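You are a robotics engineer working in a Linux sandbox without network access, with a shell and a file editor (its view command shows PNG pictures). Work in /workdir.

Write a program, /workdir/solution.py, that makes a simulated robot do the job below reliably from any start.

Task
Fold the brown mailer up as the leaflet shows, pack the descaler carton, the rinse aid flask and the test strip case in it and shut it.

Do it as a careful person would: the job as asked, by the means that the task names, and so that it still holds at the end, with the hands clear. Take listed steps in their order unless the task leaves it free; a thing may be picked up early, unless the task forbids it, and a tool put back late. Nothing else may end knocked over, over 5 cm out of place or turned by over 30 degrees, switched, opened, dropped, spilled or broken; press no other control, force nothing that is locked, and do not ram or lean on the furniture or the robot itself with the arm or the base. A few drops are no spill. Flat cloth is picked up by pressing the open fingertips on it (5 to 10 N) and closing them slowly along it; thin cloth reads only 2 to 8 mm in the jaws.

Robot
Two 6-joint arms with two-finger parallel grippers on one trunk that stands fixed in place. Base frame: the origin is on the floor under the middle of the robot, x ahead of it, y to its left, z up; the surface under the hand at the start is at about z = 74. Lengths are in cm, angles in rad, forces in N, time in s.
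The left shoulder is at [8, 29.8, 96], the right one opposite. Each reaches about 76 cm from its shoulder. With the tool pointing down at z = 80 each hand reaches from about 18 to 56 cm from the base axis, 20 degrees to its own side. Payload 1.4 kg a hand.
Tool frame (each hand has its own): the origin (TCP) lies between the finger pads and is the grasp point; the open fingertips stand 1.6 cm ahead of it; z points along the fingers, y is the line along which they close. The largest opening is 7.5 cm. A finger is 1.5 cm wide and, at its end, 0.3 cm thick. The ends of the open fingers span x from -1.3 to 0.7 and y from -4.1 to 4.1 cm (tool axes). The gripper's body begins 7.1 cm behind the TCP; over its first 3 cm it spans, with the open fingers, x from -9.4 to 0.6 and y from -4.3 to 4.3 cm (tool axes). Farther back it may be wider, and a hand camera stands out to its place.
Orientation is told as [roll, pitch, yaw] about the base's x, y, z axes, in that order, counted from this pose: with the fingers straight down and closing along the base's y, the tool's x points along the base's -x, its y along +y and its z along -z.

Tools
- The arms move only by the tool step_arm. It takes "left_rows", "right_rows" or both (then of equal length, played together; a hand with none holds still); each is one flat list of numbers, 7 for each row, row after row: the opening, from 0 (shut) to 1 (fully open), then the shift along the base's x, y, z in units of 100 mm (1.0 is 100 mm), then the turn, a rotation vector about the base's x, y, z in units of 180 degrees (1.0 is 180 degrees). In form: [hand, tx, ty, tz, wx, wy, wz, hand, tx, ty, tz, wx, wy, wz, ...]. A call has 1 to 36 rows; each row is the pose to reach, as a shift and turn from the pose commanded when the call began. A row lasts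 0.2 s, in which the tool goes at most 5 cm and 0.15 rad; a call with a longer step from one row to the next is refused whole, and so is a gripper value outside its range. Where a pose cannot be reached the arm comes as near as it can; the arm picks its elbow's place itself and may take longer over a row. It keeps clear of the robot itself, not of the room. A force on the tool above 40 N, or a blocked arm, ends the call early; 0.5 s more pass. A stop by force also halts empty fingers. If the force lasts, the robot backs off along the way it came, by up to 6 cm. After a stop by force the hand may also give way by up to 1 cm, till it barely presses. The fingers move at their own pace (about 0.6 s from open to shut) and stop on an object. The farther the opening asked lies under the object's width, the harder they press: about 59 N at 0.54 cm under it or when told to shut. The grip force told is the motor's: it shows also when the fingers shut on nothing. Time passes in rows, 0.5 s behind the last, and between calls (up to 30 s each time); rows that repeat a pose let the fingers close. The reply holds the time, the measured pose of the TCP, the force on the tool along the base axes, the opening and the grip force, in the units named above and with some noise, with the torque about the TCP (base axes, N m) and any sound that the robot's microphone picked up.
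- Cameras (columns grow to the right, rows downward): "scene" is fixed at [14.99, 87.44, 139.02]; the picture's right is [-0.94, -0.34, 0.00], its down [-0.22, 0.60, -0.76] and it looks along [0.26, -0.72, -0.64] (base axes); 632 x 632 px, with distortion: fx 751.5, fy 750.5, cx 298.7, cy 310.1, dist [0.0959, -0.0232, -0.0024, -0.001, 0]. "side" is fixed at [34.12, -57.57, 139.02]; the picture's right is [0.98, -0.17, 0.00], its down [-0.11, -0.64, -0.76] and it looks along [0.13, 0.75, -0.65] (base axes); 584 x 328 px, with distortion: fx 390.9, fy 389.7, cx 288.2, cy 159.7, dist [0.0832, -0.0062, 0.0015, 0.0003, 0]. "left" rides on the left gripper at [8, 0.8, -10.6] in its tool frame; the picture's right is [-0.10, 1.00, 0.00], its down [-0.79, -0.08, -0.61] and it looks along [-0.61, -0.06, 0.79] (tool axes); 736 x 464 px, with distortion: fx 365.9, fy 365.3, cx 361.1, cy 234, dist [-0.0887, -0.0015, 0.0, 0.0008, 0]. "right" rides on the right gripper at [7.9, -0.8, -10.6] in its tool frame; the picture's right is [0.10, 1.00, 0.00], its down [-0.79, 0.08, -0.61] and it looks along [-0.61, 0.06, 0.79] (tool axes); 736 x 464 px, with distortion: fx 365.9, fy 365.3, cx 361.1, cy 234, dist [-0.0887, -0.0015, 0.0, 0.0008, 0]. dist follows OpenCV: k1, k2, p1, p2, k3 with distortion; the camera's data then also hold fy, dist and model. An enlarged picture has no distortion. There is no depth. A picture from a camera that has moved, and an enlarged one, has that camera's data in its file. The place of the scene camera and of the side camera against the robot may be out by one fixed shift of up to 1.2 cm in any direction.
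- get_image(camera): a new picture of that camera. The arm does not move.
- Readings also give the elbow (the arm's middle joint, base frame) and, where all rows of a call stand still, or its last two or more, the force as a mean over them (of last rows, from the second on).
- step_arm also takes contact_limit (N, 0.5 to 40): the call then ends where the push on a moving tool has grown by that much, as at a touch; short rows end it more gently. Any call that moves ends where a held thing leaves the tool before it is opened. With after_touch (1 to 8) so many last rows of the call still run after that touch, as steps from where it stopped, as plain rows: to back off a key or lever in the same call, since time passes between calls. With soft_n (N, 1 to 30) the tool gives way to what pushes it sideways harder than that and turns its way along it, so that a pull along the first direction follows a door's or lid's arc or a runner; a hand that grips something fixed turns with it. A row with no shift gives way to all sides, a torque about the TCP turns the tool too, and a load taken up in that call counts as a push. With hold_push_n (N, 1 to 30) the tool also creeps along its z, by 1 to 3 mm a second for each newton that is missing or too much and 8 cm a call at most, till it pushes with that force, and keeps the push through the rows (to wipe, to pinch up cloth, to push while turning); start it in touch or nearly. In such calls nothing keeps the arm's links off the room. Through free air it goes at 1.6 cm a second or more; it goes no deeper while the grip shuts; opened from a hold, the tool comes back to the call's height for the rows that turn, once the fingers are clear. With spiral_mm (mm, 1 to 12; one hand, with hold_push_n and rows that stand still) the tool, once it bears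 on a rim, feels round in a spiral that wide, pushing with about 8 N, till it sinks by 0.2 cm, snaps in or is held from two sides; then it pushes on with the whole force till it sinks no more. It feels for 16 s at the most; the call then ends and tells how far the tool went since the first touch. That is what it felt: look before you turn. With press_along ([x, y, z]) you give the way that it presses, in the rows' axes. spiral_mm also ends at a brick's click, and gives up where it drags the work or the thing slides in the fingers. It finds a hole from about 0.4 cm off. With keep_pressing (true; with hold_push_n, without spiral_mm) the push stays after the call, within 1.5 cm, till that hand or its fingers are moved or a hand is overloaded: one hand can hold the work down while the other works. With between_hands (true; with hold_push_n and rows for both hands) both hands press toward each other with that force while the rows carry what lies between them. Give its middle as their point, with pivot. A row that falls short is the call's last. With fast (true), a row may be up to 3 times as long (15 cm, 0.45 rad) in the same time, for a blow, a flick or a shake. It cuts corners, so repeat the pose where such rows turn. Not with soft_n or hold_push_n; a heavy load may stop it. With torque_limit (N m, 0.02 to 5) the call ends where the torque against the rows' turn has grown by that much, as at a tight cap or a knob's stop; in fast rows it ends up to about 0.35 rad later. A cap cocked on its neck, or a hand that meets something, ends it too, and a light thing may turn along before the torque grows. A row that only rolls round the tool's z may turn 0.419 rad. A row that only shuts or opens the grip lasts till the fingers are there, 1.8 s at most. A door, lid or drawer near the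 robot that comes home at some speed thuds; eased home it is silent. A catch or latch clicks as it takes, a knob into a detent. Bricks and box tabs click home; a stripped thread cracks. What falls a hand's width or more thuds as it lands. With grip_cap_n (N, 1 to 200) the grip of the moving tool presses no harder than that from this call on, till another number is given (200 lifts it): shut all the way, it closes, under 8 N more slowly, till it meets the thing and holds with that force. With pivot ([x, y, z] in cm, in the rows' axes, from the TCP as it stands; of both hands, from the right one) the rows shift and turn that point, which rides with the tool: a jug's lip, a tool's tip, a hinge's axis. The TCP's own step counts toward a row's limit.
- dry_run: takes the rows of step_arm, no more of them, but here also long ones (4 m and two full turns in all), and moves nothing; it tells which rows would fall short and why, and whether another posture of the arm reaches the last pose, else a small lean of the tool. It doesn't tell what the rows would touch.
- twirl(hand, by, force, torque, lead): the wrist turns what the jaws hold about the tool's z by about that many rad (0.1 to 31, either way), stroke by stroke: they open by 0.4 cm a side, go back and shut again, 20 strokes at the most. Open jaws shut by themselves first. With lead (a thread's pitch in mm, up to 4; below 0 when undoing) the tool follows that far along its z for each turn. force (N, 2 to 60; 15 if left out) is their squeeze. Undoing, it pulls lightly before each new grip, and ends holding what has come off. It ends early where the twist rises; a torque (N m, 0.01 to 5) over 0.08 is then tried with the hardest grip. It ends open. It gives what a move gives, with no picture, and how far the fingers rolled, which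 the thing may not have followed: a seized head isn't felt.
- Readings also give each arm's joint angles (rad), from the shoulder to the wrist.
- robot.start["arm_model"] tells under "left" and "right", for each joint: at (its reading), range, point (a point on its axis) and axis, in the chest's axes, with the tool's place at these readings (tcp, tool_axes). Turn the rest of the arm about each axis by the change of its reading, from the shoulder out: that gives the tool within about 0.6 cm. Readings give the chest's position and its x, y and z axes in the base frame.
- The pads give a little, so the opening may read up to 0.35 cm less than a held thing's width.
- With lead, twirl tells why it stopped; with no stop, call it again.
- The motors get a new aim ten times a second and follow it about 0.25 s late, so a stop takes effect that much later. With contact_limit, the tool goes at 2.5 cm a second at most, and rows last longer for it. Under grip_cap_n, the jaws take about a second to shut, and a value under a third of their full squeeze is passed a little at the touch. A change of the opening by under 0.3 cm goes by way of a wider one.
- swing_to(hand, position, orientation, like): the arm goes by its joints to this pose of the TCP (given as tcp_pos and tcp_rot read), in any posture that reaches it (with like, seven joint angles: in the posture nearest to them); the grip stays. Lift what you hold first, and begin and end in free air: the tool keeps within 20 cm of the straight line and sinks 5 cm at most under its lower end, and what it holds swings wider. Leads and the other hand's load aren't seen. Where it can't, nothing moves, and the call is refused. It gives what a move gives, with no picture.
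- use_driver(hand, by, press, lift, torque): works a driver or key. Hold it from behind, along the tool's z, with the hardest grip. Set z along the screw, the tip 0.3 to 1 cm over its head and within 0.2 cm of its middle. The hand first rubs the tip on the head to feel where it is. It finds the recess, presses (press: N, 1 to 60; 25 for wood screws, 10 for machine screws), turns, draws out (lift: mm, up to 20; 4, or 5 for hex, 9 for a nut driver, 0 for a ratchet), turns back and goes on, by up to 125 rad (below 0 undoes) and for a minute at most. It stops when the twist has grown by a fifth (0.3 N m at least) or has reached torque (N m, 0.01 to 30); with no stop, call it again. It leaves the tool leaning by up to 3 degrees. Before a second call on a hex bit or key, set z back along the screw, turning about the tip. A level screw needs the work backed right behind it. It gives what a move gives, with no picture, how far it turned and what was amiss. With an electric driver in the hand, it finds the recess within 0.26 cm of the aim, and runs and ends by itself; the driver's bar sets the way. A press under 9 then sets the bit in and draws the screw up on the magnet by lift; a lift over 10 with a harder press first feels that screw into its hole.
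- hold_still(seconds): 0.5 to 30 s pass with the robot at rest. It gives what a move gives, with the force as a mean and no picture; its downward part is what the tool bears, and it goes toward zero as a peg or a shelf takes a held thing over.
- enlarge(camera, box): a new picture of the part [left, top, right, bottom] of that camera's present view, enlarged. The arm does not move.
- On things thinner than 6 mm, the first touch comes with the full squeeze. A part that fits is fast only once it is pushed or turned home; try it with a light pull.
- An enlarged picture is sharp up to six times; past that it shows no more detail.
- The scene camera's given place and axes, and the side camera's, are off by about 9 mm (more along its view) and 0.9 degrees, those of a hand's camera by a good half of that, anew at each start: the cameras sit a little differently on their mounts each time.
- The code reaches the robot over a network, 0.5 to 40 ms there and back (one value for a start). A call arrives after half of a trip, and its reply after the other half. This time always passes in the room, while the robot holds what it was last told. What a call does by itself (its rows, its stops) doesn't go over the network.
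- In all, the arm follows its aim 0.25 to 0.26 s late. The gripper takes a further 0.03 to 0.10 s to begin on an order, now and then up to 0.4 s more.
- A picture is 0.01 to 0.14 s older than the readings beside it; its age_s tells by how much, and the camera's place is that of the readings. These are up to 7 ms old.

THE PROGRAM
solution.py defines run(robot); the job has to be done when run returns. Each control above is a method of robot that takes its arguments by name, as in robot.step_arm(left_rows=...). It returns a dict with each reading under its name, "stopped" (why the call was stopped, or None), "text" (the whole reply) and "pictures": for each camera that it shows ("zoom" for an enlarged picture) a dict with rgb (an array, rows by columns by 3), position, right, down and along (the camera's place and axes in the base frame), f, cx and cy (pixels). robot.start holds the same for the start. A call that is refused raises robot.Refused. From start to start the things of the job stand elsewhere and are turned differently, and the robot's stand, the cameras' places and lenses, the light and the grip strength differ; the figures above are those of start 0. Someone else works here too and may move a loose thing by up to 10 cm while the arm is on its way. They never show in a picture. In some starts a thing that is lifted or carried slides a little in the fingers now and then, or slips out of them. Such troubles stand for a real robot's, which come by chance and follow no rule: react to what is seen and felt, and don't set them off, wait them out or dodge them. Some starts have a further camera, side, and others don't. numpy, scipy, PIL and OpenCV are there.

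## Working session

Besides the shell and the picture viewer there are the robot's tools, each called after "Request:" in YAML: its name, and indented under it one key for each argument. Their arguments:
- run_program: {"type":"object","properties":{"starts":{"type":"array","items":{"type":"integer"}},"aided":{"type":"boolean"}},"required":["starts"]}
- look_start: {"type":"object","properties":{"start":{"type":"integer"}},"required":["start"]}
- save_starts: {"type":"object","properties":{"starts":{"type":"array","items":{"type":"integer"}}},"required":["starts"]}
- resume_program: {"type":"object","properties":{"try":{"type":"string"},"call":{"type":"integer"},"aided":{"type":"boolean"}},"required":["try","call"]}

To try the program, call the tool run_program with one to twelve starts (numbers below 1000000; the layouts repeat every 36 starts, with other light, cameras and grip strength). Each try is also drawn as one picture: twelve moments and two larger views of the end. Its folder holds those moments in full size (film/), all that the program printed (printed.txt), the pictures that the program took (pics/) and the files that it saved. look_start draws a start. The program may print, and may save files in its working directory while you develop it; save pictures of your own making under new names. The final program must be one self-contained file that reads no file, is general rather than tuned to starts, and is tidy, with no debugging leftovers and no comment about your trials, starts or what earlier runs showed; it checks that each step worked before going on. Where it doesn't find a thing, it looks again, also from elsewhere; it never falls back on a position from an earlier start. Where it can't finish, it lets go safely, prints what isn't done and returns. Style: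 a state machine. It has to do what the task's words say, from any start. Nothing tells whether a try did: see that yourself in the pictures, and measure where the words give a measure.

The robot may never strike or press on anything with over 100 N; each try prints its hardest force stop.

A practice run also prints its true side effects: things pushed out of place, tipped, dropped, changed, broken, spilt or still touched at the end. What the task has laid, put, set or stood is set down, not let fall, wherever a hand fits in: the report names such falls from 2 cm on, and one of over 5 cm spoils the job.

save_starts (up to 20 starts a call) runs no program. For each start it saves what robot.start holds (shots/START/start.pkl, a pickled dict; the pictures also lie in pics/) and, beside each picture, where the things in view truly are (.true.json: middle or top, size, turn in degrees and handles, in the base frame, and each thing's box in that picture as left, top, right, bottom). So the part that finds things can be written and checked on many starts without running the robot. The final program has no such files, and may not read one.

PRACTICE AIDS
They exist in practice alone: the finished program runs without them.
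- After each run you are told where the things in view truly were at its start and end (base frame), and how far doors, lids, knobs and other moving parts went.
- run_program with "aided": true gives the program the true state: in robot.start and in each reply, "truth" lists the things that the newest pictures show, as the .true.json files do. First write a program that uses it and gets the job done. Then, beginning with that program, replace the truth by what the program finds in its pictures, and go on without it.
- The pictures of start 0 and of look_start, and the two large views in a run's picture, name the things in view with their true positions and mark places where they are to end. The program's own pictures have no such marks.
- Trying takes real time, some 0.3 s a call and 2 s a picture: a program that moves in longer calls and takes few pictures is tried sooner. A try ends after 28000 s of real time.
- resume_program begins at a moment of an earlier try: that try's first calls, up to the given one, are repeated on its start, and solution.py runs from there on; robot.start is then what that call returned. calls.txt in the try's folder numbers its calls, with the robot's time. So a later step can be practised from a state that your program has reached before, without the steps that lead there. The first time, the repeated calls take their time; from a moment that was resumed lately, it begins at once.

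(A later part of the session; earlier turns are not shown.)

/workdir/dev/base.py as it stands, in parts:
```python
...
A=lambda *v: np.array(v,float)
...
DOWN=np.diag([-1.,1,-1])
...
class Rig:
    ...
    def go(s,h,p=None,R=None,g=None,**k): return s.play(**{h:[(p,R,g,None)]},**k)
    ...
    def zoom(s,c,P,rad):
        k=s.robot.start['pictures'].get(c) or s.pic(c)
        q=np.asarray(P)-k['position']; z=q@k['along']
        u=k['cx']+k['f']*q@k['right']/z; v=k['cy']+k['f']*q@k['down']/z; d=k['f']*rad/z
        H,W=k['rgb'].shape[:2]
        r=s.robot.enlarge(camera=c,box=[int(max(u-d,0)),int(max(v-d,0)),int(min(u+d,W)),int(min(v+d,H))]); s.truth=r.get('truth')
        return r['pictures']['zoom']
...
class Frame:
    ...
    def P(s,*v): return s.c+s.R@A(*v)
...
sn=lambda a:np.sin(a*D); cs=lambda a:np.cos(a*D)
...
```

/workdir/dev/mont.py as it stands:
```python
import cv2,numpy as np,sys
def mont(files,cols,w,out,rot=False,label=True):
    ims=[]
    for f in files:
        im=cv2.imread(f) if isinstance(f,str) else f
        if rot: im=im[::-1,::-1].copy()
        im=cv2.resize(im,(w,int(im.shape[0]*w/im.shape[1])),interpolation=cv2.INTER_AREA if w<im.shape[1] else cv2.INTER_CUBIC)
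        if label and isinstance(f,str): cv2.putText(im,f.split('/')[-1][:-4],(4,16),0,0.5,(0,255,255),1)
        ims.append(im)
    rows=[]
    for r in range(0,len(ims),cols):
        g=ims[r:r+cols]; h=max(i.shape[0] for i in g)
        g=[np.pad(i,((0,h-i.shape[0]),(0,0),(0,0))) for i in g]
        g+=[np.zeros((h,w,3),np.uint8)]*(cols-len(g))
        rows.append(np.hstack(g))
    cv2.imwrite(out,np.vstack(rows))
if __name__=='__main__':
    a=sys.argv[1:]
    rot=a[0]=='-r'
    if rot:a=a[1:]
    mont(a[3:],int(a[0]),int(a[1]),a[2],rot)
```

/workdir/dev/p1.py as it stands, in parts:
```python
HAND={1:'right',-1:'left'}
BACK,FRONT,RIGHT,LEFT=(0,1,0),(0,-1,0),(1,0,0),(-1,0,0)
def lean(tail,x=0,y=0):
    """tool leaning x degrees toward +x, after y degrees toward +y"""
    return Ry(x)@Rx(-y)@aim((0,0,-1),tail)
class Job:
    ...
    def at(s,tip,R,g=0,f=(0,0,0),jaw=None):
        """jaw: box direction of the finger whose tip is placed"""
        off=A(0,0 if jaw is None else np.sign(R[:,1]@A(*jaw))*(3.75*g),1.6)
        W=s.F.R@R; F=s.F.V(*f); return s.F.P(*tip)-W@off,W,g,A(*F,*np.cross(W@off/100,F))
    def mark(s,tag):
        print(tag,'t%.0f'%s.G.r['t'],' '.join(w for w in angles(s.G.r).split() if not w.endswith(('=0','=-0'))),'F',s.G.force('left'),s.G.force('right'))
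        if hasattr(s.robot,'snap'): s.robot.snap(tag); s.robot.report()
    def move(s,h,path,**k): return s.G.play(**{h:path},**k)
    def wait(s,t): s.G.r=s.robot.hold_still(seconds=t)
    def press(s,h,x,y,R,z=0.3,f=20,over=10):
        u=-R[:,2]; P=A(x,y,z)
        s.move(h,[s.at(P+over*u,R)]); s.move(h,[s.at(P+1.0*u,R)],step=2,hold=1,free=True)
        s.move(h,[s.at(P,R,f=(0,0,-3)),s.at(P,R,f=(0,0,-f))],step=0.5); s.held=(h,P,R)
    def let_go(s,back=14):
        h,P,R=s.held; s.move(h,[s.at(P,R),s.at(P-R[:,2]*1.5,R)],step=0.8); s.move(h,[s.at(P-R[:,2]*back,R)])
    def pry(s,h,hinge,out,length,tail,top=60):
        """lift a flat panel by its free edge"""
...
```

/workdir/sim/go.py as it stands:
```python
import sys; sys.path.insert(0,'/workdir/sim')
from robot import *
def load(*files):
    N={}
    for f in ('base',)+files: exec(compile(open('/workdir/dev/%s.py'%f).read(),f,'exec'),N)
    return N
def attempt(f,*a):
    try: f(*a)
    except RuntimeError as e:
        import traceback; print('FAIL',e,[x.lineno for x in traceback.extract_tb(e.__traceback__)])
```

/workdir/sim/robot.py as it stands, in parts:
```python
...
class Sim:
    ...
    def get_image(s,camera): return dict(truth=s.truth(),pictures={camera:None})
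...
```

View /workdir/view/a.png

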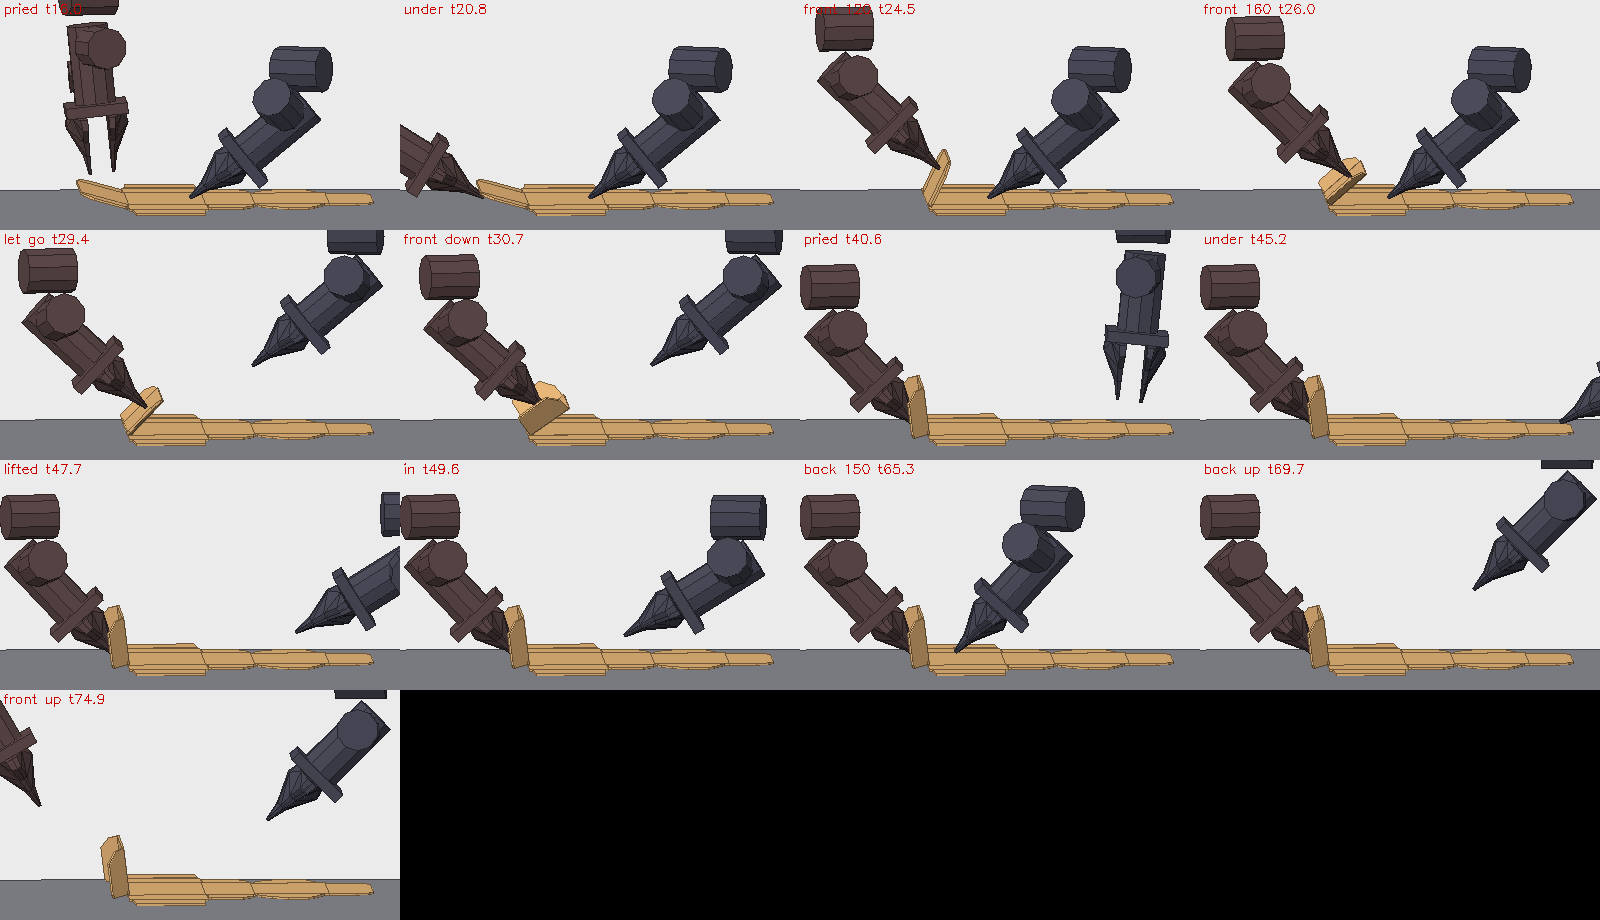

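```bash
cd /workdir; cat > dev/e4.py <<'E'
def run(robot):
    s=Job(robot)
    def push(sg,a,r,f=0,x=0):
        n=A(0,-sg*sn(a),cs(a)); return s.at(A(x,sg*(5.39+r*cs(a)),0.15+r*sn(a))-0.45*n,lean(RIGHT,y=sg*np.interp(a,(60,120),(58,45))),f=f*n)
    def shot():
        for c in ('scene','side'): s.G.zoom(c,s.F.P(0,3,6),24)
    if s.F.yaw<-16:
        s.press('left',0,3.2,lean(RIGHT,y=50)); s.pry('right',(4,-5.39),FRONT,6.91,RIGHT,top=40)
        s.move('right',[s.at((0,-14.5,2.5),lean(RIGHT,y=-58)),s.at((0,-13.5,0.7),lean(RIGHT,y=-58)),s.at((0,-11.5,0.7),lean(RIGHT,y=-58))]); s.mark('under')
        s.move('right',[push(-1,a,np.interp(a,(15,100),(5.2,4.2)),a/25) for a in range(15,121,15)],step=1); s.mark('front 120')
        for a,f in ((135,6),(150,8),(160,9),(165,14)): s.move('right',[push(-1,a,4.2,f)],step=0.8); s.mark('front %d'%a)
        shot(); s.wait(10)
        s.move('right',[push(-1,a,4.2,max(0,(a-100)/10)) for a in range(165,59,-15)],step=0.8); s.move('right',[s.at((0,-14,12),lean(RIGHT,y=-30))]); s.mark('front up')
    else:
        s.press('right',0,-3.2,lean(RIGHT,y=-48))
        s.pry('left',(0,22.76),BACK,6.24,RIGHT,top=50); R=lean(RIGHT,y=58); shot()
        s.move('left',[s.at((0,31,2.5),R),s.at((0,30,0.8),R)]); s.mark('under')
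        s.move('left',[s.at((0,27,0.8),R),s.at((0,25,2.5),R),s.at((0,21,4),R)],step=1.2); s.mark('lifted')
        s.move('left',[s.at((0,11,3.5),R)],step=1.5); s.mark('in'); shot()
        s.move('left',[push(1,a,5.3,a/22) for a in range(45,121,15)],step=1); s.mark('120')
        for a in (135,150,157): s.move('left',[push(1,a,5.3,a/22)],step=1); s.mark('%d'%a)
        shot(); s.wait(12); s.mark('held')
        s.move('left',[push(1,a,5.3,max(0,(a-90)/12)) for a in range(150,59,-15)],step=1); s.move('left',[s.at((0,18,10),lean(RIGHT,y=45))]); s.mark('back up')
    s.let_go(); shot(); s.mark('end')
E
cat dev/base.py dev/p1.py dev/e4.py > solution.py
cat > /tmp/t.py <<'E'
from go import *
N=load('p1','e4'); N['Rig'].zoom=lambda *a:0
for c,y in (((37.7,-11.2),-14),((36.5,4.5),-19)):
    S=Sim(c,y,edge=15); attempt(N['run'],S)
E
sim/run /tmp/t.py | cut -c1-150
```

```text
pried t16 [37.8, -11.3, 74.1] y-14 t0 TF=49 F [-1.1  7.2 -0.6] [-7.8 -3.8 27.6]
under t21 [37.7, -11.3, 74.1] y-14 t0 TF=24 F [-7.5 -1.2  4.6] [-7.  -3.3 26.7]
lifted t23 [37.7, -11.5, 74.2] y-14 t0 BW=5 L=18 TF=30 F [17.5  4.4 -4. ] [-6.4 -3.6 25.9]
   hits: left_mid-1/tuck_flap t22-23 11.8N
in t25 [37.7, -11.8, 74.1] y-14 t0 BW=15 L=74 TF=3 F [6.  6.9 5.7] [-5.8 -4.5 25.4]
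   hits: left_mid-1/tuck_flap t23-24 3.3N; left_plate/tuck_flap t24-24 15.2N; left_mid-1/lid t24-24 1.2N
120 t28 [37.7, -11.8, 74.2] y-14 t0 BW=92 L=74 TF=-3 F [-14.4  11.3   9.6] [-5.7 -4.  25.1]
   hits: right_plate/tuck_flap t27-28 1.2N
135 t29 [37.7, -11.8, 74.1] y-14 t0 BW=97 L=69 TF=-11 F [-14.   14.5  14.8] [-5.7 -4.  25.1]
   hits: right_plate/tuck_flap t28-29 3.5N
150 t30 [37.7, -11.8, 74.1] y-14 t0 BW=100 L=67 TF=-25 F [-14.5  17.3  19.3] [-5.7 -4.5 25.1]
   hits: right_plate/tuck_flap t29-30 6.8N
157 t30 [37.7, -11.8, 74.1] y-14 t0 BW=102 L=65 TF=-27 F [-14.8  18.2  21.5] [-5.7 -4.7 25.1]
   hits: right_plate/tuck_flap t30-30 4.0N
held t42 [37.8, -11.8, 74.1] y-14 t0 BW=117 L=40 TF=-5 F [-12.6  11.7  18.2] [-5.7 -4.9 24.9]
   hits: right_plate/tuck_flap t31-42 7.7N; right_cyl/tuck_flap t40-42 0.2N
back up t47 [37.8, -11.8, 74.2] y-14 t0 BW=51 L=46 TF=-2 F [-3.4 -1.  -4.8] [-5.4 -3.5 24.6]
   hits: right_cyl/tuck_flap t43-43 0.5N; right_plate/tuck_flap t43-44 4.5N
end t50 [37.8, -11.8, 74.2] y-14 t0 BW=51 L=46 TF=-2 F [-3.3 -1.1 -4.9] [-0.1  2.3 -6.9]
pried t16 [36.5, 4.5, 74.2] y-19 t0 FW=15 F [ 4.2  3.4 24. ] [-1.7 -2.2 -4.4]
under t20 [36.6, 4.6, 74.2] y-19 t0 FW=15 F [ 4.2  3.6 23.4] [-4.1 -4.3 11.3]
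front 120 t24 [36.6, 4.7, 74.2] y-19 t0 FW=114 F [ 4.1  3.4 23.3] [-10.4 -10.9   9.7]
front 135 t25 [36.6, 4.7, 74.2] y-19 t0 FW=127 LFE=-1 RFE=-1 F [ 4.1  3.3 23.3] [ -9.3 -10.9  12.7]
front 150 t26 [36.6, 4.7, 74.2] y-19 t0 FW=137 LFE=-11 RFE=-11 F [ 4.   3.3 23.3] [-10.8 -13.5  18.6]
front 160 t27 [36.6, 4.7, 74.2] y-19 t0 FW=142 LFE=-27 RFE=-27 F [ 4.   3.3 23.3] [-11.5 -15.1  23.1]
front 165 t28 [36.6, 4.7, 74.1] y-19 t0 FW=153 LFE=-69 RFE=-69 F [ 4.   3.2 23.3] [ -9.3 -11.3  23.2]
front up t43 [36.7, 4.9, 74.2] y-19 t0 FW=90 LFE=-34 RFE=-34 F [ 3.7  2.6 23.2] [ 1.2 -0.2 -7.3]
end t46 [36.7, 4.9, 74.2] y-19 t0 FW=90 LFE=-34 RFE=-34 F [-11.4  -3.1  -1.2] [ 1.3 -0.1 -7.3]
```

```bash
cd /workdir; python3 - <<'E'
s=open('dev/e4.py').read()
a=s.index("        s.move('left',[s.at((0,27,0.8),R)"); b=s.index("        s.move('left',[push(1,a,5.3,a/22) for a in range(45")
s=s[:a]+"""        def chain(w,l,t,d):
            P=A(0,5.39,0.15); a=0
            for L,b in ((6.91,w),(10.46,l),(6.2,t)):
                a+=b; P=P+min(L,d)*A(0,cs(a),sn(a)); d-=L
                if d<=0: break
            return P-0.45*A(0,-sn(a),cs(a))
        s.move('left',[s.at((0,27,0.8),R)]+[s.at(chain(w,0.72*w,20+0.25*w,21.6),R) for w in (3,10,17,24,31)],step=1.5); s.mark('lifted')
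        s.move('left',[s.at(chain(*c),R) for c in ((35,22,25,17.4),(42,17,25,11),(50,10,25,6))],step=2); s.mark('in'); shot()
"""+s[b:].replace("range(45,121,15)","range(60,121,15)")
open('dev/e4.py','w').write(s)
E
cat dev/base.py dev/p1.py dev/e4.py > solution.py
cat > /tmp/t.py <<'E'
from go import *
N=load('p1','e4'); N['Rig'].zoom=lambda *a:0
for c,y in (((37.7,-11.2),-14),):
    S=Sim(c,y,edge=15); attempt(N['run'],S)
E
sim/run /tmp/t.py | cut -c1-150
```

```text
pried t16 [37.8, -11.3, 74.1] y-14 t0 TF=49 F [-1.1  7.2 -0.6] [-7.8 -3.8 27.6]
under t21 [37.7, -11.3, 74.1] y-14 t0 TF=24 F [-7.5 -1.2  4.6] [-7.  -3.3 26.7]
lifted t24 [37.7, -11.4, 74.1] y-14 t0 BW=26 L=26 TF=30 F [18.8  3.1  0.8] [-6.6 -2.9 26.1]
in t27 [37.7, -11.4, 74.1] y-14 t0 L=80 TF=102 F [ 0.7  4.7 17.4] [-6.1 -3.2 25.5]
120 t29 [37.7, -11.4, 74.2] y-14 t0 BW=1 L=122 TF=78 F [-14.2   7.9   7.1] [-5.8 -3.4 25.1]
   hits: left_mid1/tuck_flap t27-29 10.1N
135 t30 [37.7, -11.4, 74.1] y-14 t0 BW=1 L=130 TF=72 F [-12.9   8.1   9.9] [-5.9 -3.2 25.1]
   hits: left_mid1/tuck_flap t29-30 5.7N
150 t31 [37.7, -11.4, 74.1] y-14 t0 BW=3 L=134 TF=65 F [-13.4   8.   13. ] [-5.9 -3.  25.1]
   hits: left_mid1/tuck_flap t30-31 9.2N
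157 t32 [37.7, -11.4, 74.1] y-14 t0 BW=5 LLW=-1 L=136 RLW=-1 TF=62 F [-13.7   7.7  14.6] [-5.9 -2.9 25.1]
   hits: left_mid1/tuck_flap t31-32 11.1N
held t44 [37.8, -11.3, 74.1] y-14 t0 LLW=-1 L=136 RLW=-1 TF=65 F [-13.2   7.2  14.5] [-5.9 -1.2 24.8]
   hits: left_mid1/tuck_flap t32-44 11.3N
back up t48 [37.8, -11.4, 74.1] y-14 t0 L=32 TF=63 F [-2.2 -1.4 -3.8] [-5.2 -2.2 24.1]
   hits: left_mid1/tuck_flap t44-48 10.4N
end t52 [37.9, -11.1, 77.1] y-14 t15 BW=1 FW=-1 LOW=-2 L=45 ROW=-2 TF=62 F [-1.8 -1.2 -3.6] [-0.1  2.3 -6.9]
   hits: left_mid1/tuck_flap t48-50 1.1N
```

Request:
run_program:
  starts: [24,3]
  aided: true

```text
start 24: the program crashed; ended at 17 s after 8 calls; force stops 0; side effects: kit box is still touched; kit box flap is still touched; picture: runs/014_start24/film.png
truly, at the start (base frame, cm): brown mailer middle [37.7, -11.2, 74.1], turned -14.0 degrees; descaler carton middle [26.7, -36.9, 74.9], turned -175.0 degrees; brown mailer inside top [37.8, -10.8, 74.3], turned -14.0 degrees; rinse aid flask middle [37.2, 27.3, 75.0], turned -95.0 degrees; test strip case middle [42.9, -34.4, 74.8], turned -35.0 degrees; brown mailer left back ear middle [28.3, 0.1, 74.1], turned to 0.0 degrees (shut 90.0, open 0.0); brown mailer left lid wing middle [31.1, 8.5, 74.1], turned to 0.0 degrees (shut 90.0, open 0.0); brown mailer left outer wall middle [24.8, -8.0, 74.1], turned to -0.0 degrees (shut 90.0, open 0.0); brown mailer left wall top middle [21.1, -7.0, 74.1], turned to -0.0 degrees (shut 90.0, open 0.0); brown mailer back wall middle [39.9, -2.6, 74.1], turned to -0.0 degrees (shut 90.0, open 0.0); brown mailer left inner wall middle [17.5, -6.1, 74.1], turned to -0.0 degrees (shut 90.0, open 0.0); brown mailer lid middle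 [42.0, 5.8, 74.1], turned to -0.0 degrees (shut 90.0, open 0.0); brown mailer tuck flap middle [44.0, 13.9, 74.1], turned to -0.0 degrees (shut 90.0, open 0.0); brown mailer left front ear middle [24.0, -16.8, 74.1], turned to -0.0 degrees (shut 90.0, open 0.0); brown mailer front wall middle [35.6, -19.8, 74.1], turned to 0.0 degrees (shut 90.0, open 0.0); brown mailer right lid wing middle [52.9, 3.0, 74.1], turned to 0.0 degrees (shut 90.0, open 0.0)
truly, at the end (base frame, cm): brown mailer middle [38.6, -10.0, 74.1], turned -13.0 degrees; descaler carton middle [26.7, -36.9, 74.9], turned -175.0 degrees; brown mailer inside top [38.7, -9.6, 74.3], turned -13.0 degrees; rinse aid flask middle [37.2, 27.3, 75.0], turned -95.0 degrees; test strip case middle [42.9, -34.4, 74.8], turned -35.0 degrees; brown mailer front wall middle [36.6, -18.6, 74.2], turned to 0.1 degrees (shut 90.0, open 0.0); brown mailer tuck flap middle [44.6, 14.9, 77.1], turned to 5.5 degrees (shut 90.0, open 0.0); brown mailer left front ear middle [25.0, -15.7, 74.2], turned to 0.0 degrees (shut 90.0, open 0.0); brown mailer right front ear middle [48.2, -21.3, 74.2], turned to 0.0 degrees (shut 90.0, open 0.0); brown mailer lid middle [42.7, 6.9, 75.3], turned to 7.8 degrees (shut 90.0, open 0.0); brown mailer left outer wall middle [25.7, -6.9, 74.2], turned to 0.0 degrees (shut 90.0, open 0.0); brown mailer back wall middle [40.7, -1.4, 74.3], turned to 2.2 degrees (shut 90.0, open 0.0); brown mailer right outer wall middle [51.6, -13.1, 74.2], turned to 0.0 degrees (shut 90.0, open 0.0); brown mailer left lid wing middle [31.7, 9.5, 75.3], turned to 0.0 degrees (shut 90.0, open 0.0); brown mailer left wall top middle [22.0, -6.1, 74.2], turned to -0.0 degrees (shut 90.0, open 0.0);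 brown mailer right lid wing middle [53.6, 4.3, 75.3], turned to 0.0 degrees (shut 90.0, open 0.0)
truly, parts that move: brown mailer left back ear turns from 90 (shut) to 0 (open) degrees: 0 at the start, 0 to 0 on the way, 0 at the end; brown mailer left lid wing turns from 90 (shut) to 0 (open) degrees: 0 at the start, 0 to 0 on the way, 0 at the end; brown mailer left outer wall turns from 90 (shut) to 0 (open) degrees: -0 at the start, -0 to -0 on the way, 0 at the end; brown mailer left wall top turns from 90 (shut) to 0 (open) degrees: -0 at the start, -0 to -0 on the way, -0 at the end; brown mailer back wall turns from 90 (shut) to 0 (open) degrees: -0 at the start, -0 to 2.2 on the way, 2.2 at the end; brown mailer left inner wall turns from 90 (shut) to 0 (open) degrees: -0 at the start, -0 to -0 on the way, -0 at the end; brown mailer lid turns from 90 (shut) to 0 (open) degrees: -0 at the start, -0 to 7.8 on the way, 7.8 at the end; brown mailer tuck flap turns from 90 (shut) to 0 (open) degrees: -0 at the start, -0 to 5.5 on the way, 5.5 at the end
pried t17 [38.6, -10.0, 74.1] y-13.0 t0 BW=2 L=8 TF=6 F [ 2.2 10.1  0.5] [-3.7 -6.6 28.9]
Traceback (most recent call last):
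  File "solution.py", line 252, in run
    s.pry('left',(0,22.76),BACK,6.24,RIGHT,top=50); R=lean(RIGHT,y=58); shot()
    ~~~~~^^^^^^^^^^^^^^^^^^^^^^^^^^^^^^^^^^^^^^^^^
  File "solution.py", line 216, in pry
    s.move(h,arc,step=0.45); s.mark('pried')
                             ~~~~~~^^^^^^^^^
  File "solution.py", line 200, in mark
    if hasattr(s.robot,'snap'): s.robot.snap(tag); s.robot.report()
                                ~~~~~~~~~~~~^^^^^
TypeError: Robot.__getattr__.<locals>.call() takes 0 positional arguments but 1 was given

start 3: the program crashed; ended at 15 s after 8 calls; force stops 0; side effects: kit box is still touched; kit box front is still touched; picture: runs/014_start3/film.png
truly, at the start (base frame, cm): brown mailer middle [36.5, 4.5, 74.1], turned -19.0 degrees; descaler carton middle [37.1, -23.5, 74.9], turned 20.0 degrees; brown mailer inside top [36.6, 4.9, 74.3], turned -19.0 degrees; rinse aid flask middle [23.1, 27.3, 75.0], turned 118.0 degrees; test strip case middle [50.5, -18.8, 74.8], turned 56.0 degrees; brown mailer left back ear middle [28.0, 16.5, 74.1], turned to 0.0 degrees (shut 90.0, open 0.0); brown mailer front wall middle [33.7, -3.9, 74.1], turned to 0.0 degrees (shut 90.0, open 0.0); brown mailer left outer wall middle [23.9, 8.7, 74.1], turned to -0.0 degrees (shut 90.0, open 0.0); brown mailer back wall middle [39.3, 12.9, 74.1], turned to -0.0 degrees (shut 90.0, open 0.0); brown mailer left wall top middle [20.3, 9.9, 74.1], turned to -0.0 degrees (shut 90.0, open 0.0); brown mailer left lid wing middle [31.4, 24.7, 74.1], turned to 0.0 degrees (shut 90.0, open 0.0); brown mailer right front ear middle [45.0, -7.5, 74.1], turned to -0.0 degrees (shut 90.0, open 0.0); brown mailer left front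 ear middle [22.5, 0.0, 74.1], turned to -0.0 degrees (shut 90.0, open 0.0); brown mailer lid middle [42.1, 21.2, 74.1], turned to -0.0 degrees (shut 90.0, open 0.0); brown mailer left inner wall middle [16.8, 11.1, 74.1], turned to -0.0 degrees (shut 90.0, open 0.0); brown mailer right back ear middle [50.6, 9.0, 74.1], turned to 0.0 degrees (shut 90.0, open 0.0)
truly, at the end (base frame, cm): brown mailer middle [36.6, 4.6, 74.5], turned -18.0 degrees; descaler carton middle [37.1, -23.5, 74.9], turned 20.0 degrees; brown mailer inside top [36.7, 5.0, 74.6], turned -18.0 degrees; rinse aid flask middle [23.1, 27.3, 75.0], turned 118.0 degrees; test strip case middle [50.5, -18.8, 74.8], turned 56.0 degrees; brown mailer back wall middle [39.3, 13.0, 74.1], turned to 4.0 degrees (shut 90.0, open 0.0); brown mailer front wall middle [33.8, -3.7, 75.9], turned to 12.9 degrees (shut 90.0, open 0.0); brown mailer right front ear middle [45.2, -7.3, 75.8], turned to 0.0 degrees (shut 90.0, open 0.0); brown mailer right back ear middle [50.6, 9.1, 74.2], turned to 0.1 degrees (shut 90.0, open 0.0); brown mailer lid middle [42.1, 21.2, 74.2], turned to -0.0 degrees (shut 90.0, open 0.0); brown mailer left back ear middle [28.0, 16.6, 74.1], turned to 0.0 degrees (shut 90.0, open 0.0); brown mailer right outer wall middle [49.2, 0.4, 74.6], turned to 0.5 degrees (shut 90.0, open 0.0); brown mailer left outer wall middle [23.9, 8.7, 74.6], turned to 0.6 degrees (shut 90.0, open 0.0); brown mailer right lid wing middle [52.7, 17.7, 74.2], turned to 0.0 degrees (shut 90.0, open 0.0); brown mailer left lid wing middle [31.4, 24.7, 74.2], turned to 0.0 degrees (shut 90.0, open 0.0); brown mailer left front ear middle [22.6, 0.2, 75.8], turned to 0.0 degrees (shut 90.0, open 0.0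)
truly, parts that move: brown mailer left back ear turns from 90 (shut) to 0 (open) degrees: 0 at the start, 0 to 0 on the way, 0 at the end; brown mailer front wall turns from 90 (shut) to 0 (open) degrees: 0 at the start, 0 to 12.9 on the way, 12.9 at the end; brown mailer left outer wall turns from 90 (shut) to 0 (open) degrees: -0 at the start, -0 to 0.6 on the way, 0.6 at the end; brown mailer back wall turns from 90 (shut) to 0 (open) degrees: -0 at the start, -0 to 4 on the way, 4 at the end; brown mailer left wall top turns from 90 (shut) to 0 (open) degrees: -0 at the start, -0 to -0 on the way, -0 at the end; brown mailer left lid wing turns from 90 (shut) to 0 (open) degrees: 0 at the start, 0 to 0 on the way, 0 at the end; brown mailer right front ear turns from 90 (shut) to 0 (open) degrees: -0 at the start, -0 to -0 on the way, 0 at the end; brown mailer left front ear turns from 90 (shut) to 0 (open) degrees: -0 at the start, -0 to -0 on the way, 0 at the end
pried t15 [36.6, 4.6, 74.5] y-18.0 t4 BW=4 FW=13 LOW=1 F [ 1.5  3.6 23.7] [-1.3 -6.7 -3.4]
Traceback (most recent call last):
  File "solution.py", line 244, in run
    s.press('left',0,3.2,lean(RIGHT,y=50)); s.pry('right',(4,-5.39),FRONT,6.91,RIGHT,top=40)
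                                            ~~~~~^^^^^^^^^^^^^^^^^^^^^^^^^^^^^^^^^^^^^^^^^^^
  File "solution.py", line 216, in pry
    s.move(h,arc,step=0.45); s.mark('pried')
                             ~~~~~~^^^^^^^^^
  File "solution.py", line 200, in mark
    if hasattr(s.robot,'snap'): s.robot.snap(tag); s.robot.report()
                                ~~~~~~~~~~~~^^^^^
TypeError: Robot.__getattr__.<locals>.call() takes 0 positional arguments but 1 was given
```

```bash
cd /workdir; ls runs/014_start3 runs/014_start3/film; python3 dev/mont.py 2 800 view/a.png $(ls runs/014_start3/film/* | tail -2) $(ls runs/014_start24/film/* | tail -2)
```

```text
runs/014_start3:
calls.txt
film
film.png
pics
printed.txt
solution.py

runs/014_start3/film:
00_0s.png
01_0s.png
02_6s.png
03_6s.png
04_6s.png
05_6s.png
06_12s.png
07_12s.png
08_12s.png
09_12s.png
10_15s.png
11_15s.png
```

View /workdir/view/a.png

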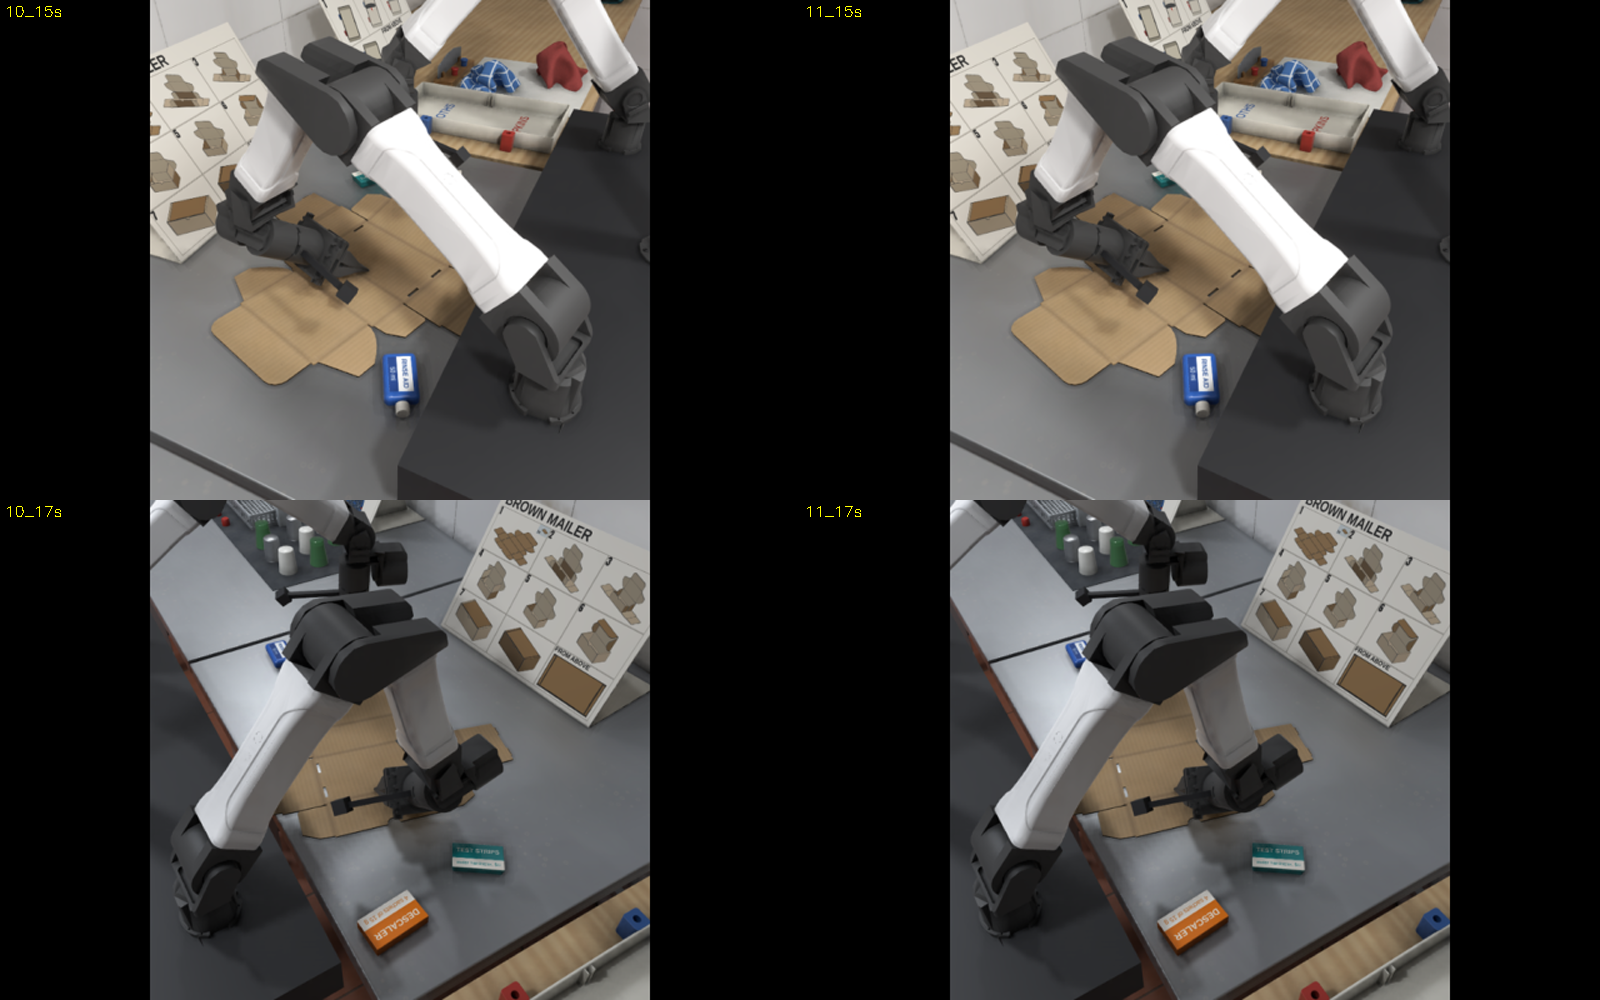

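```bash
cd /workdir; sed -i "s/if hasattr(s.robot,'snap'):/if type(s.robot).__name__=='Sim':/" dev/p1.py; cat > dev/e5.py <<'E'
def run(robot):
    s=Job(robot); G=s.G; out=[]
    def rec(h,tag):
        r=robot.get_image(camera=h); k=dict(r['pictures'][h]); k['rgb']=cv2.imencode('.png',k['rgb'])[1]
        out.append(dict(h=h,tag=tag,k=k,r={a:b for a,b in G.r.items() if a not in('pictures','text')},cmd=G.cmd[h],des=G.des[h]))
    for h,sg in (('left',-1),('right',1)):
        o=HAND[-sg]; G.go(o,A(26,36*sg,98),DOWN,0)
        tail=lambda a:(sn(a),cs(a),0)
        for tip,t,x,y in (((0,-6,14),0,0,0),((0,-6,5),0,0,0),((sg*12,-6,8),0,0,0),((sg*22,0,8),0,0,0),((-sg*5,-4,8),0,0,0),((0,-4,8),-sg*80,0,0),((sg*8,0,8),sg*50,0,0),((0,0,8),0,sg*30,0),((0,0,8),0,sg*55,0),((0,0,8),0,0,-28),((sg*6,0,8),0,sg*30,-28),((0,-6,14),0,0,0)):
            try: s.move(h,[s.at(tip,lean(tail(t),x,y))],hold=2,free=True); rec(h,'air %s %s %s %s'%(tip,t,x,y))
            except RuntimeError as e: print(e)
        for x,y in ((0,0),(sg*45,0),(0,-28)):
            R=lean(BACK,x,y); s.move(h,[s.at((0,-2,4),R)]); s.move(h,[s.at((0,-2,1),R)],hold=2); rec(h,'near %s %s'%(x,y))
            for f in (3,12,22,0):
                s.move(h,[s.at((0,-2,0.3),R,f=(0,0,-f))],step=0.5,hold=2); rec(h,'press %s %s %s'%(x,y,f))
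            s.move(h,[s.at((0,-2,6),R)])
        s.move(h,[s.at((sg*15,-8,20),lean(BACK))])
    pickle.dump(out,open('data.pkl','wb'))
E
cat dev/base.py dev/p1.py dev/e5.py > solution.py
```

```text
(no output)
```

Request:
run_program:
  starts: [20,21]
  aided: true

```text
start 20: the program ran to its end; ended at 144 s after 122 calls; force stops 0; side effects: none; picture: runs/015_start20/film.png
truly, at the start (base frame, cm): brown mailer middle [41.6, -2.1, 74.1], turned -83.0 degrees; descaler carton middle [42.7, -38.3, 74.9], turned -108.0 degrees; brown mailer inside top [42.0, -2.0, 74.3], turned -83.0 degrees; rinse aid flask middle [62.6, 20.5, 75.0], turned 138.0 degrees; test strip case middle [63.7, -33.5, 74.8], turned 97.0 degrees; brown mailer right front ear middle [34.5, -15.0, 74.1], turned to -0.0 degrees (shut 90.0, open 0.0); brown mailer front wall middle [32.9, -3.2, 74.1], turned to -0.0 degrees (shut 90.0, open 0.0); brown mailer right outer wall middle [43.3, -15.3, 74.1], turned to -0.0 degrees (shut 90.0, open 0.0); brown mailer right wall top middle [43.7, -19.0, 74.1], turned to 0.0 degrees (shut 90.0, open 0.0); brown mailer right inner wall middle [44.2, -22.7, 74.1], turned to 0.0 degrees (shut 90.0, open 0.0); brown mailer right back ear middle [51.7, -12.8, 74.1], turned to 0.0 degrees (shut 90.0, open 0.0); brown mailer left inner wall middle [39.1, 18.6, 74.1], turned to 0.0 degrees (shut 90.0, open 0.0); cream pot middle [63.3, 61.0, 77.1], turned 90.0 degrees; brown mailer left front ear middle [31.5, 8.6, 74.1], turned to -0.0 degrees (shut 90.0, open 0.0); brown mailer back wall middle [50.4, -1.0, 74.1], turned to -0.0 degrees (shut 90.0, open 0.0); brown mailer left wall top middle [39.5, 14.9, 74.1],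 turned to 0.0 degrees (shut 90.0, open 0.0)
truly, at the end (base frame, cm): brown mailer middle [41.7, -2.1, 74.2], turned -83.0 degrees; descaler carton middle [42.7, -38.3, 74.9], turned -108.0 degrees; brown mailer inside top [42.1, -2.0, 74.3], turned -83.0 degrees; rinse aid flask middle [62.6, 20.5, 75.0], turned 138.0 degrees; test strip case middle [63.7, -33.5, 74.8], turned 97.0 degrees; brown mailer right front ear middle [34.5, -15.0, 74.2], turned to 0.0 degrees (shut 90.0, open 0.0); brown mailer right outer wall middle [43.3, -15.3, 74.2], turned to 0.0 degrees (shut 90.0, open 0.0); brown mailer right wall top middle [43.8, -19.1, 74.2], turned to -0.0 degrees (shut 90.0, open 0.0); brown mailer right inner wall middle [44.2, -22.7, 74.2], turned to -0.0 degrees (shut 90.0, open 0.0); brown mailer front wall middle [32.9, -3.2, 74.2], turned to 0.0 degrees (shut 90.0, open 0.0); brown mailer right back ear middle [51.8, -12.8, 74.2], turned to 0.0 degrees (shut 90.0, open 0.0); brown mailer back wall middle [50.5, -1.0, 74.2], turned to -0.0 degrees (shut 90.0, open 0.0); brown mailer left inner wall middle [39.1, 18.6, 74.2], turned to -0.0 degrees (shut 90.0, open 0.0); brown mailer right lid wing middle [60.4, -11.1, 74.2], turned to 0.0 degrees (shut 90.0, open 0.0); brown mailer left front ear middle [31.5, 8.6, 74.2], turned to 0.0 degrees (shut 90.0, open 0.0); brown mailer left wall top middle [39.5, 14.9, 74.2], turned to -0.0 degrees (shut 90.0, open 0.0)
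truly, parts that move: brown mailer right front ear turns from 90 (shut) to 0 (open) degrees: -0 at the start, -0 to -0 on the way, 0 at the end; brown mailer front wall turns from 90 (shut) to 0 (open) degrees: -0 at the start, -0 to -0 on the way, 0 at the end; brown mailer right outer wall turns from 90 (shut) to 0 (open) degrees: -0 at the start, -0 to -0 on the way, 0 at the end; brown mailer right wall top turns from 90 (shut) to 0 (open) degrees: 0 at the start, 0 to 0 on the way, -0 at the end; brown mailer right inner wall turns from 90 (shut) to 0 (open) degrees: 0 at the start, 0 to 0 on the way, -0 at the end; brown mailer right back ear turns from 90 (shut) to 0 (open) degrees: 0 at the start, 0 to 0 on the way, 0 at the end; brown mailer left inner wall turns from 90 (shut) to 0 (open) degrees: 0 at the start, 0 to 0 on the way, -0 at the end; brown mailer left front ear turns from 90 (shut) to 0 (open) degrees: -0 at the start, -0 to -0 on the way, 0 at the end
out of reach left [38.24 -7.55 83.6 ] [0.79 1.25 0.43 1.46 1.57 0.91]

start 21: the program ran to its end; ended at 141 s after 124 calls; force stops 0; side effects: none; picture: runs/015_start21/film.png
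truly, at the start (base frame, cm): brown mailer middle [37.1, 1.7, 74.1], turned -85.0 degrees; descaler carton middle [55.3, -24.4, 74.9], turned 103.0 degrees; brown mailer inside top [37.5, 1.7, 74.3], turned -85.0 degrees; rinse aid flask middle [56.3, 32.2, 75.0], turned -153.0 degrees; test strip case middle [46.1, -30.5, 74.8], turned 65.0 degrees; brown mailer left front ear middle [27.5, 12.8, 74.1], turned to -0.0 degrees (shut 90.0, open 0.0); linen caddy middle [48.7, -58.5, 76.0], turned 0.0 degrees; brown mailer front wall middle [28.3, 0.9, 74.1], turned to 0.0 degrees (shut 90.0, open 0.0); brown mailer left outer wall middle [36.0, 14.9, 74.1], turned to -0.0 degrees (shut 90.0, open 0.0); brown mailer left wall top middle [35.7, 18.7, 74.1], turned to 0.0 degrees (shut 90.0, open 0.0); brown mailer left inner wall middle [35.4, 22.4, 74.1], turned to 0.0 degrees (shut 90.0, open 0.0); brown mailer right front ear middle [29.4, -10.9, 74.1], turned to -0.0 degrees (shut 90.0, open 0.0); brown mailer left back ear middle [44.8, 14.2, 74.1], turned to 0.0 degrees (shut 90.0, open 0.0); brown mailer back wall middle [45.9, 2.4, 74.1], turned to -0.0 degrees (shut 90.0, open 0.0); brown mailer right outer wall middle [38.2, -11.6, 74.1], turned to -0.0 degrees (shut 90.0, open 0.0); brown mailer right wall top middle [38.5, -15.4, 74.1], turned to 0.0 degrees (shut 90.0, open 0.0)
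truly, at the end (base frame, cm): brown mailer middle [36.3, 1.1, 74.2], turned -85.0 degrees; descaler carton middle [55.3, -24.4, 74.9], turned 103.0 degrees; brown mailer inside top [36.7, 1.1, 74.3], turned -85.0 degrees; rinse aid flask middle [56.3, 32.2, 75.0], turned -153.0 degrees; test strip case middle [46.1, -30.5, 74.8], turned 65.0 degrees; brown mailer right front ear middle [28.6, -11.5, 74.2], turned to 0.0 degrees (shut 90.0, open 0.0); brown mailer right wall top middle [37.8, -16.0, 74.2], turned to -0.0 degrees (shut 90.0, open 0.0); brown mailer right inner wall middle [38.1, -19.7, 74.2], turned to 0.0 degrees (shut 90.0, open 0.0); brown mailer right outer wall middle [37.4, -12.2, 74.2], turned to 0.0 degrees (shut 90.0, open 0.0); brown mailer front wall middle [27.5, 0.3, 74.2], turned to 0.1 degrees (shut 90.0, open 0.0); brown mailer right back ear middle [46.0, -10.0, 74.2], turned to 0.0 degrees (shut 90.0, open 0.0); brown mailer left inner wall middle [34.4, 21.8, 74.2], turned to 0.0 degrees (shut 90.0, open 0.0); brown mailer left wall top middle [34.7, 18.1, 74.2], turned to 0.0 degrees (shut 90.0, open 0.0); brown mailer back wall middle [45.1, 1.9, 74.2], turned to -0.1 degrees (shut 90.0, open 0.0); brown mailer left front ear middle [26.5, 12.1, 74.2], turned to 0.0 degrees (shut 90.0, open 0.0); brown mailer left outer wall middle [35.1, 14.3, 74.2], turned to 0.0 degrees (shut 90.0, open 0.0)
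truly, parts that move: brown mailer left front ear turns from 90 (shut) to 0 (open) degrees: -0 at the start, -0 to -0 on the way, 0 at the end; brown mailer front wall turns from 90 (shut) to 0 (open) degrees: 0 at the start, 0 to 0.1 on the way, 0.1 at the end; brown mailer left outer wall turns from 90 (shut) to 0 (open) degrees: -0 at the start, -0 to -0 on the way, 0 at the end; brown mailer left wall top turns from 90 (shut) to 0 (open) degrees: 0 at the start, 0 to 0 on the way, 0 at the end; brown mailer left inner wall turns from 90 (shut) to 0 (open) degrees: 0 at the start, 0 to 0 on the way, 0 at the end; brown mailer right front ear turns from 90 (shut) to 0 (open) degrees: -0 at the start, -0 to -0 on the way, 0 at the end; brown mailer left back ear turns from 90 (shut) to 0 (open) degrees: 0 at the start, 0 to 0 on the way, 0 at the end; brown mailer back wall turns from 90 (shut) to 0 (open) degrees: -0 at the start, -0.1 to -0 on the way, -0.1 at the end
  !! 64.8 left hand out of reach, approached as far as the arm can: row 2 (row 2: the arm would meet the robot's body; short by 1.2 cm and 0.035 rad)
  !! 136.6 right hand out of reach, approached as far as the arm can: row 2 (row 2: the arm would meet the robot's body; short by 1.3 cm and 0.035 rad)
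```

```bash
cd /workdir; mkdir -p data; cp runs/015_start20/data.pkl data/c20.pkl; cp runs/015_start21/data.pkl data/c21.pkl; ls -la data; cat > /tmp/t.py <<'E'
import pickle,cv2
from mont import mont
d=pickle.load(open('data/c20.pkl','rb')); print(len(d),{k:v for k,v in d[0]['k'].items() if k!='rgb'})
ims=[]
for i in (0,1,2,3,4,6,7,8,11,14,19,24):
    im=cv2.imdecode(d[i]['k']['rgb'],1)[...,::-1].copy(); cv2.putText(im,'%d %s'%(i,d[i]['tag']),(5,20),0,0.7,(0,255,255),2); ims.append(im)
mont(ims,3,520,'view/a.png')
E
sim/run /tmp/t.py
```

```text
total 40080
drwxr-xr-x  2 agent agent     4096 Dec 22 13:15 .
drwxr-xr-x 10 agent agent     4096 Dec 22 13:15 ..
-rw-r--r--  1 agent agent 20612878 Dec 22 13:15 c20.pkl
-rw-r--r--  1 agent agent 20415251 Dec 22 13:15 c21.pkl
53 {'position': array([ 27.35,  -2.99, 100.43]), 'right': array([-0.0231,  0.9997, -0.0043]), 'down': array([0.8017, 0.021 , 0.5974]), 'along': array([ 0.5973,  0.0103, -0.8019]), 'f': 365.9, 'cx': 361.1, 'cy': 234.0, 'fy': 365.3, 'dist': array([-0.0887, -0.0015,  0.    ,  0.0008,  0.    ]), 'model': 'radial', 'age_s': 0.04}
```

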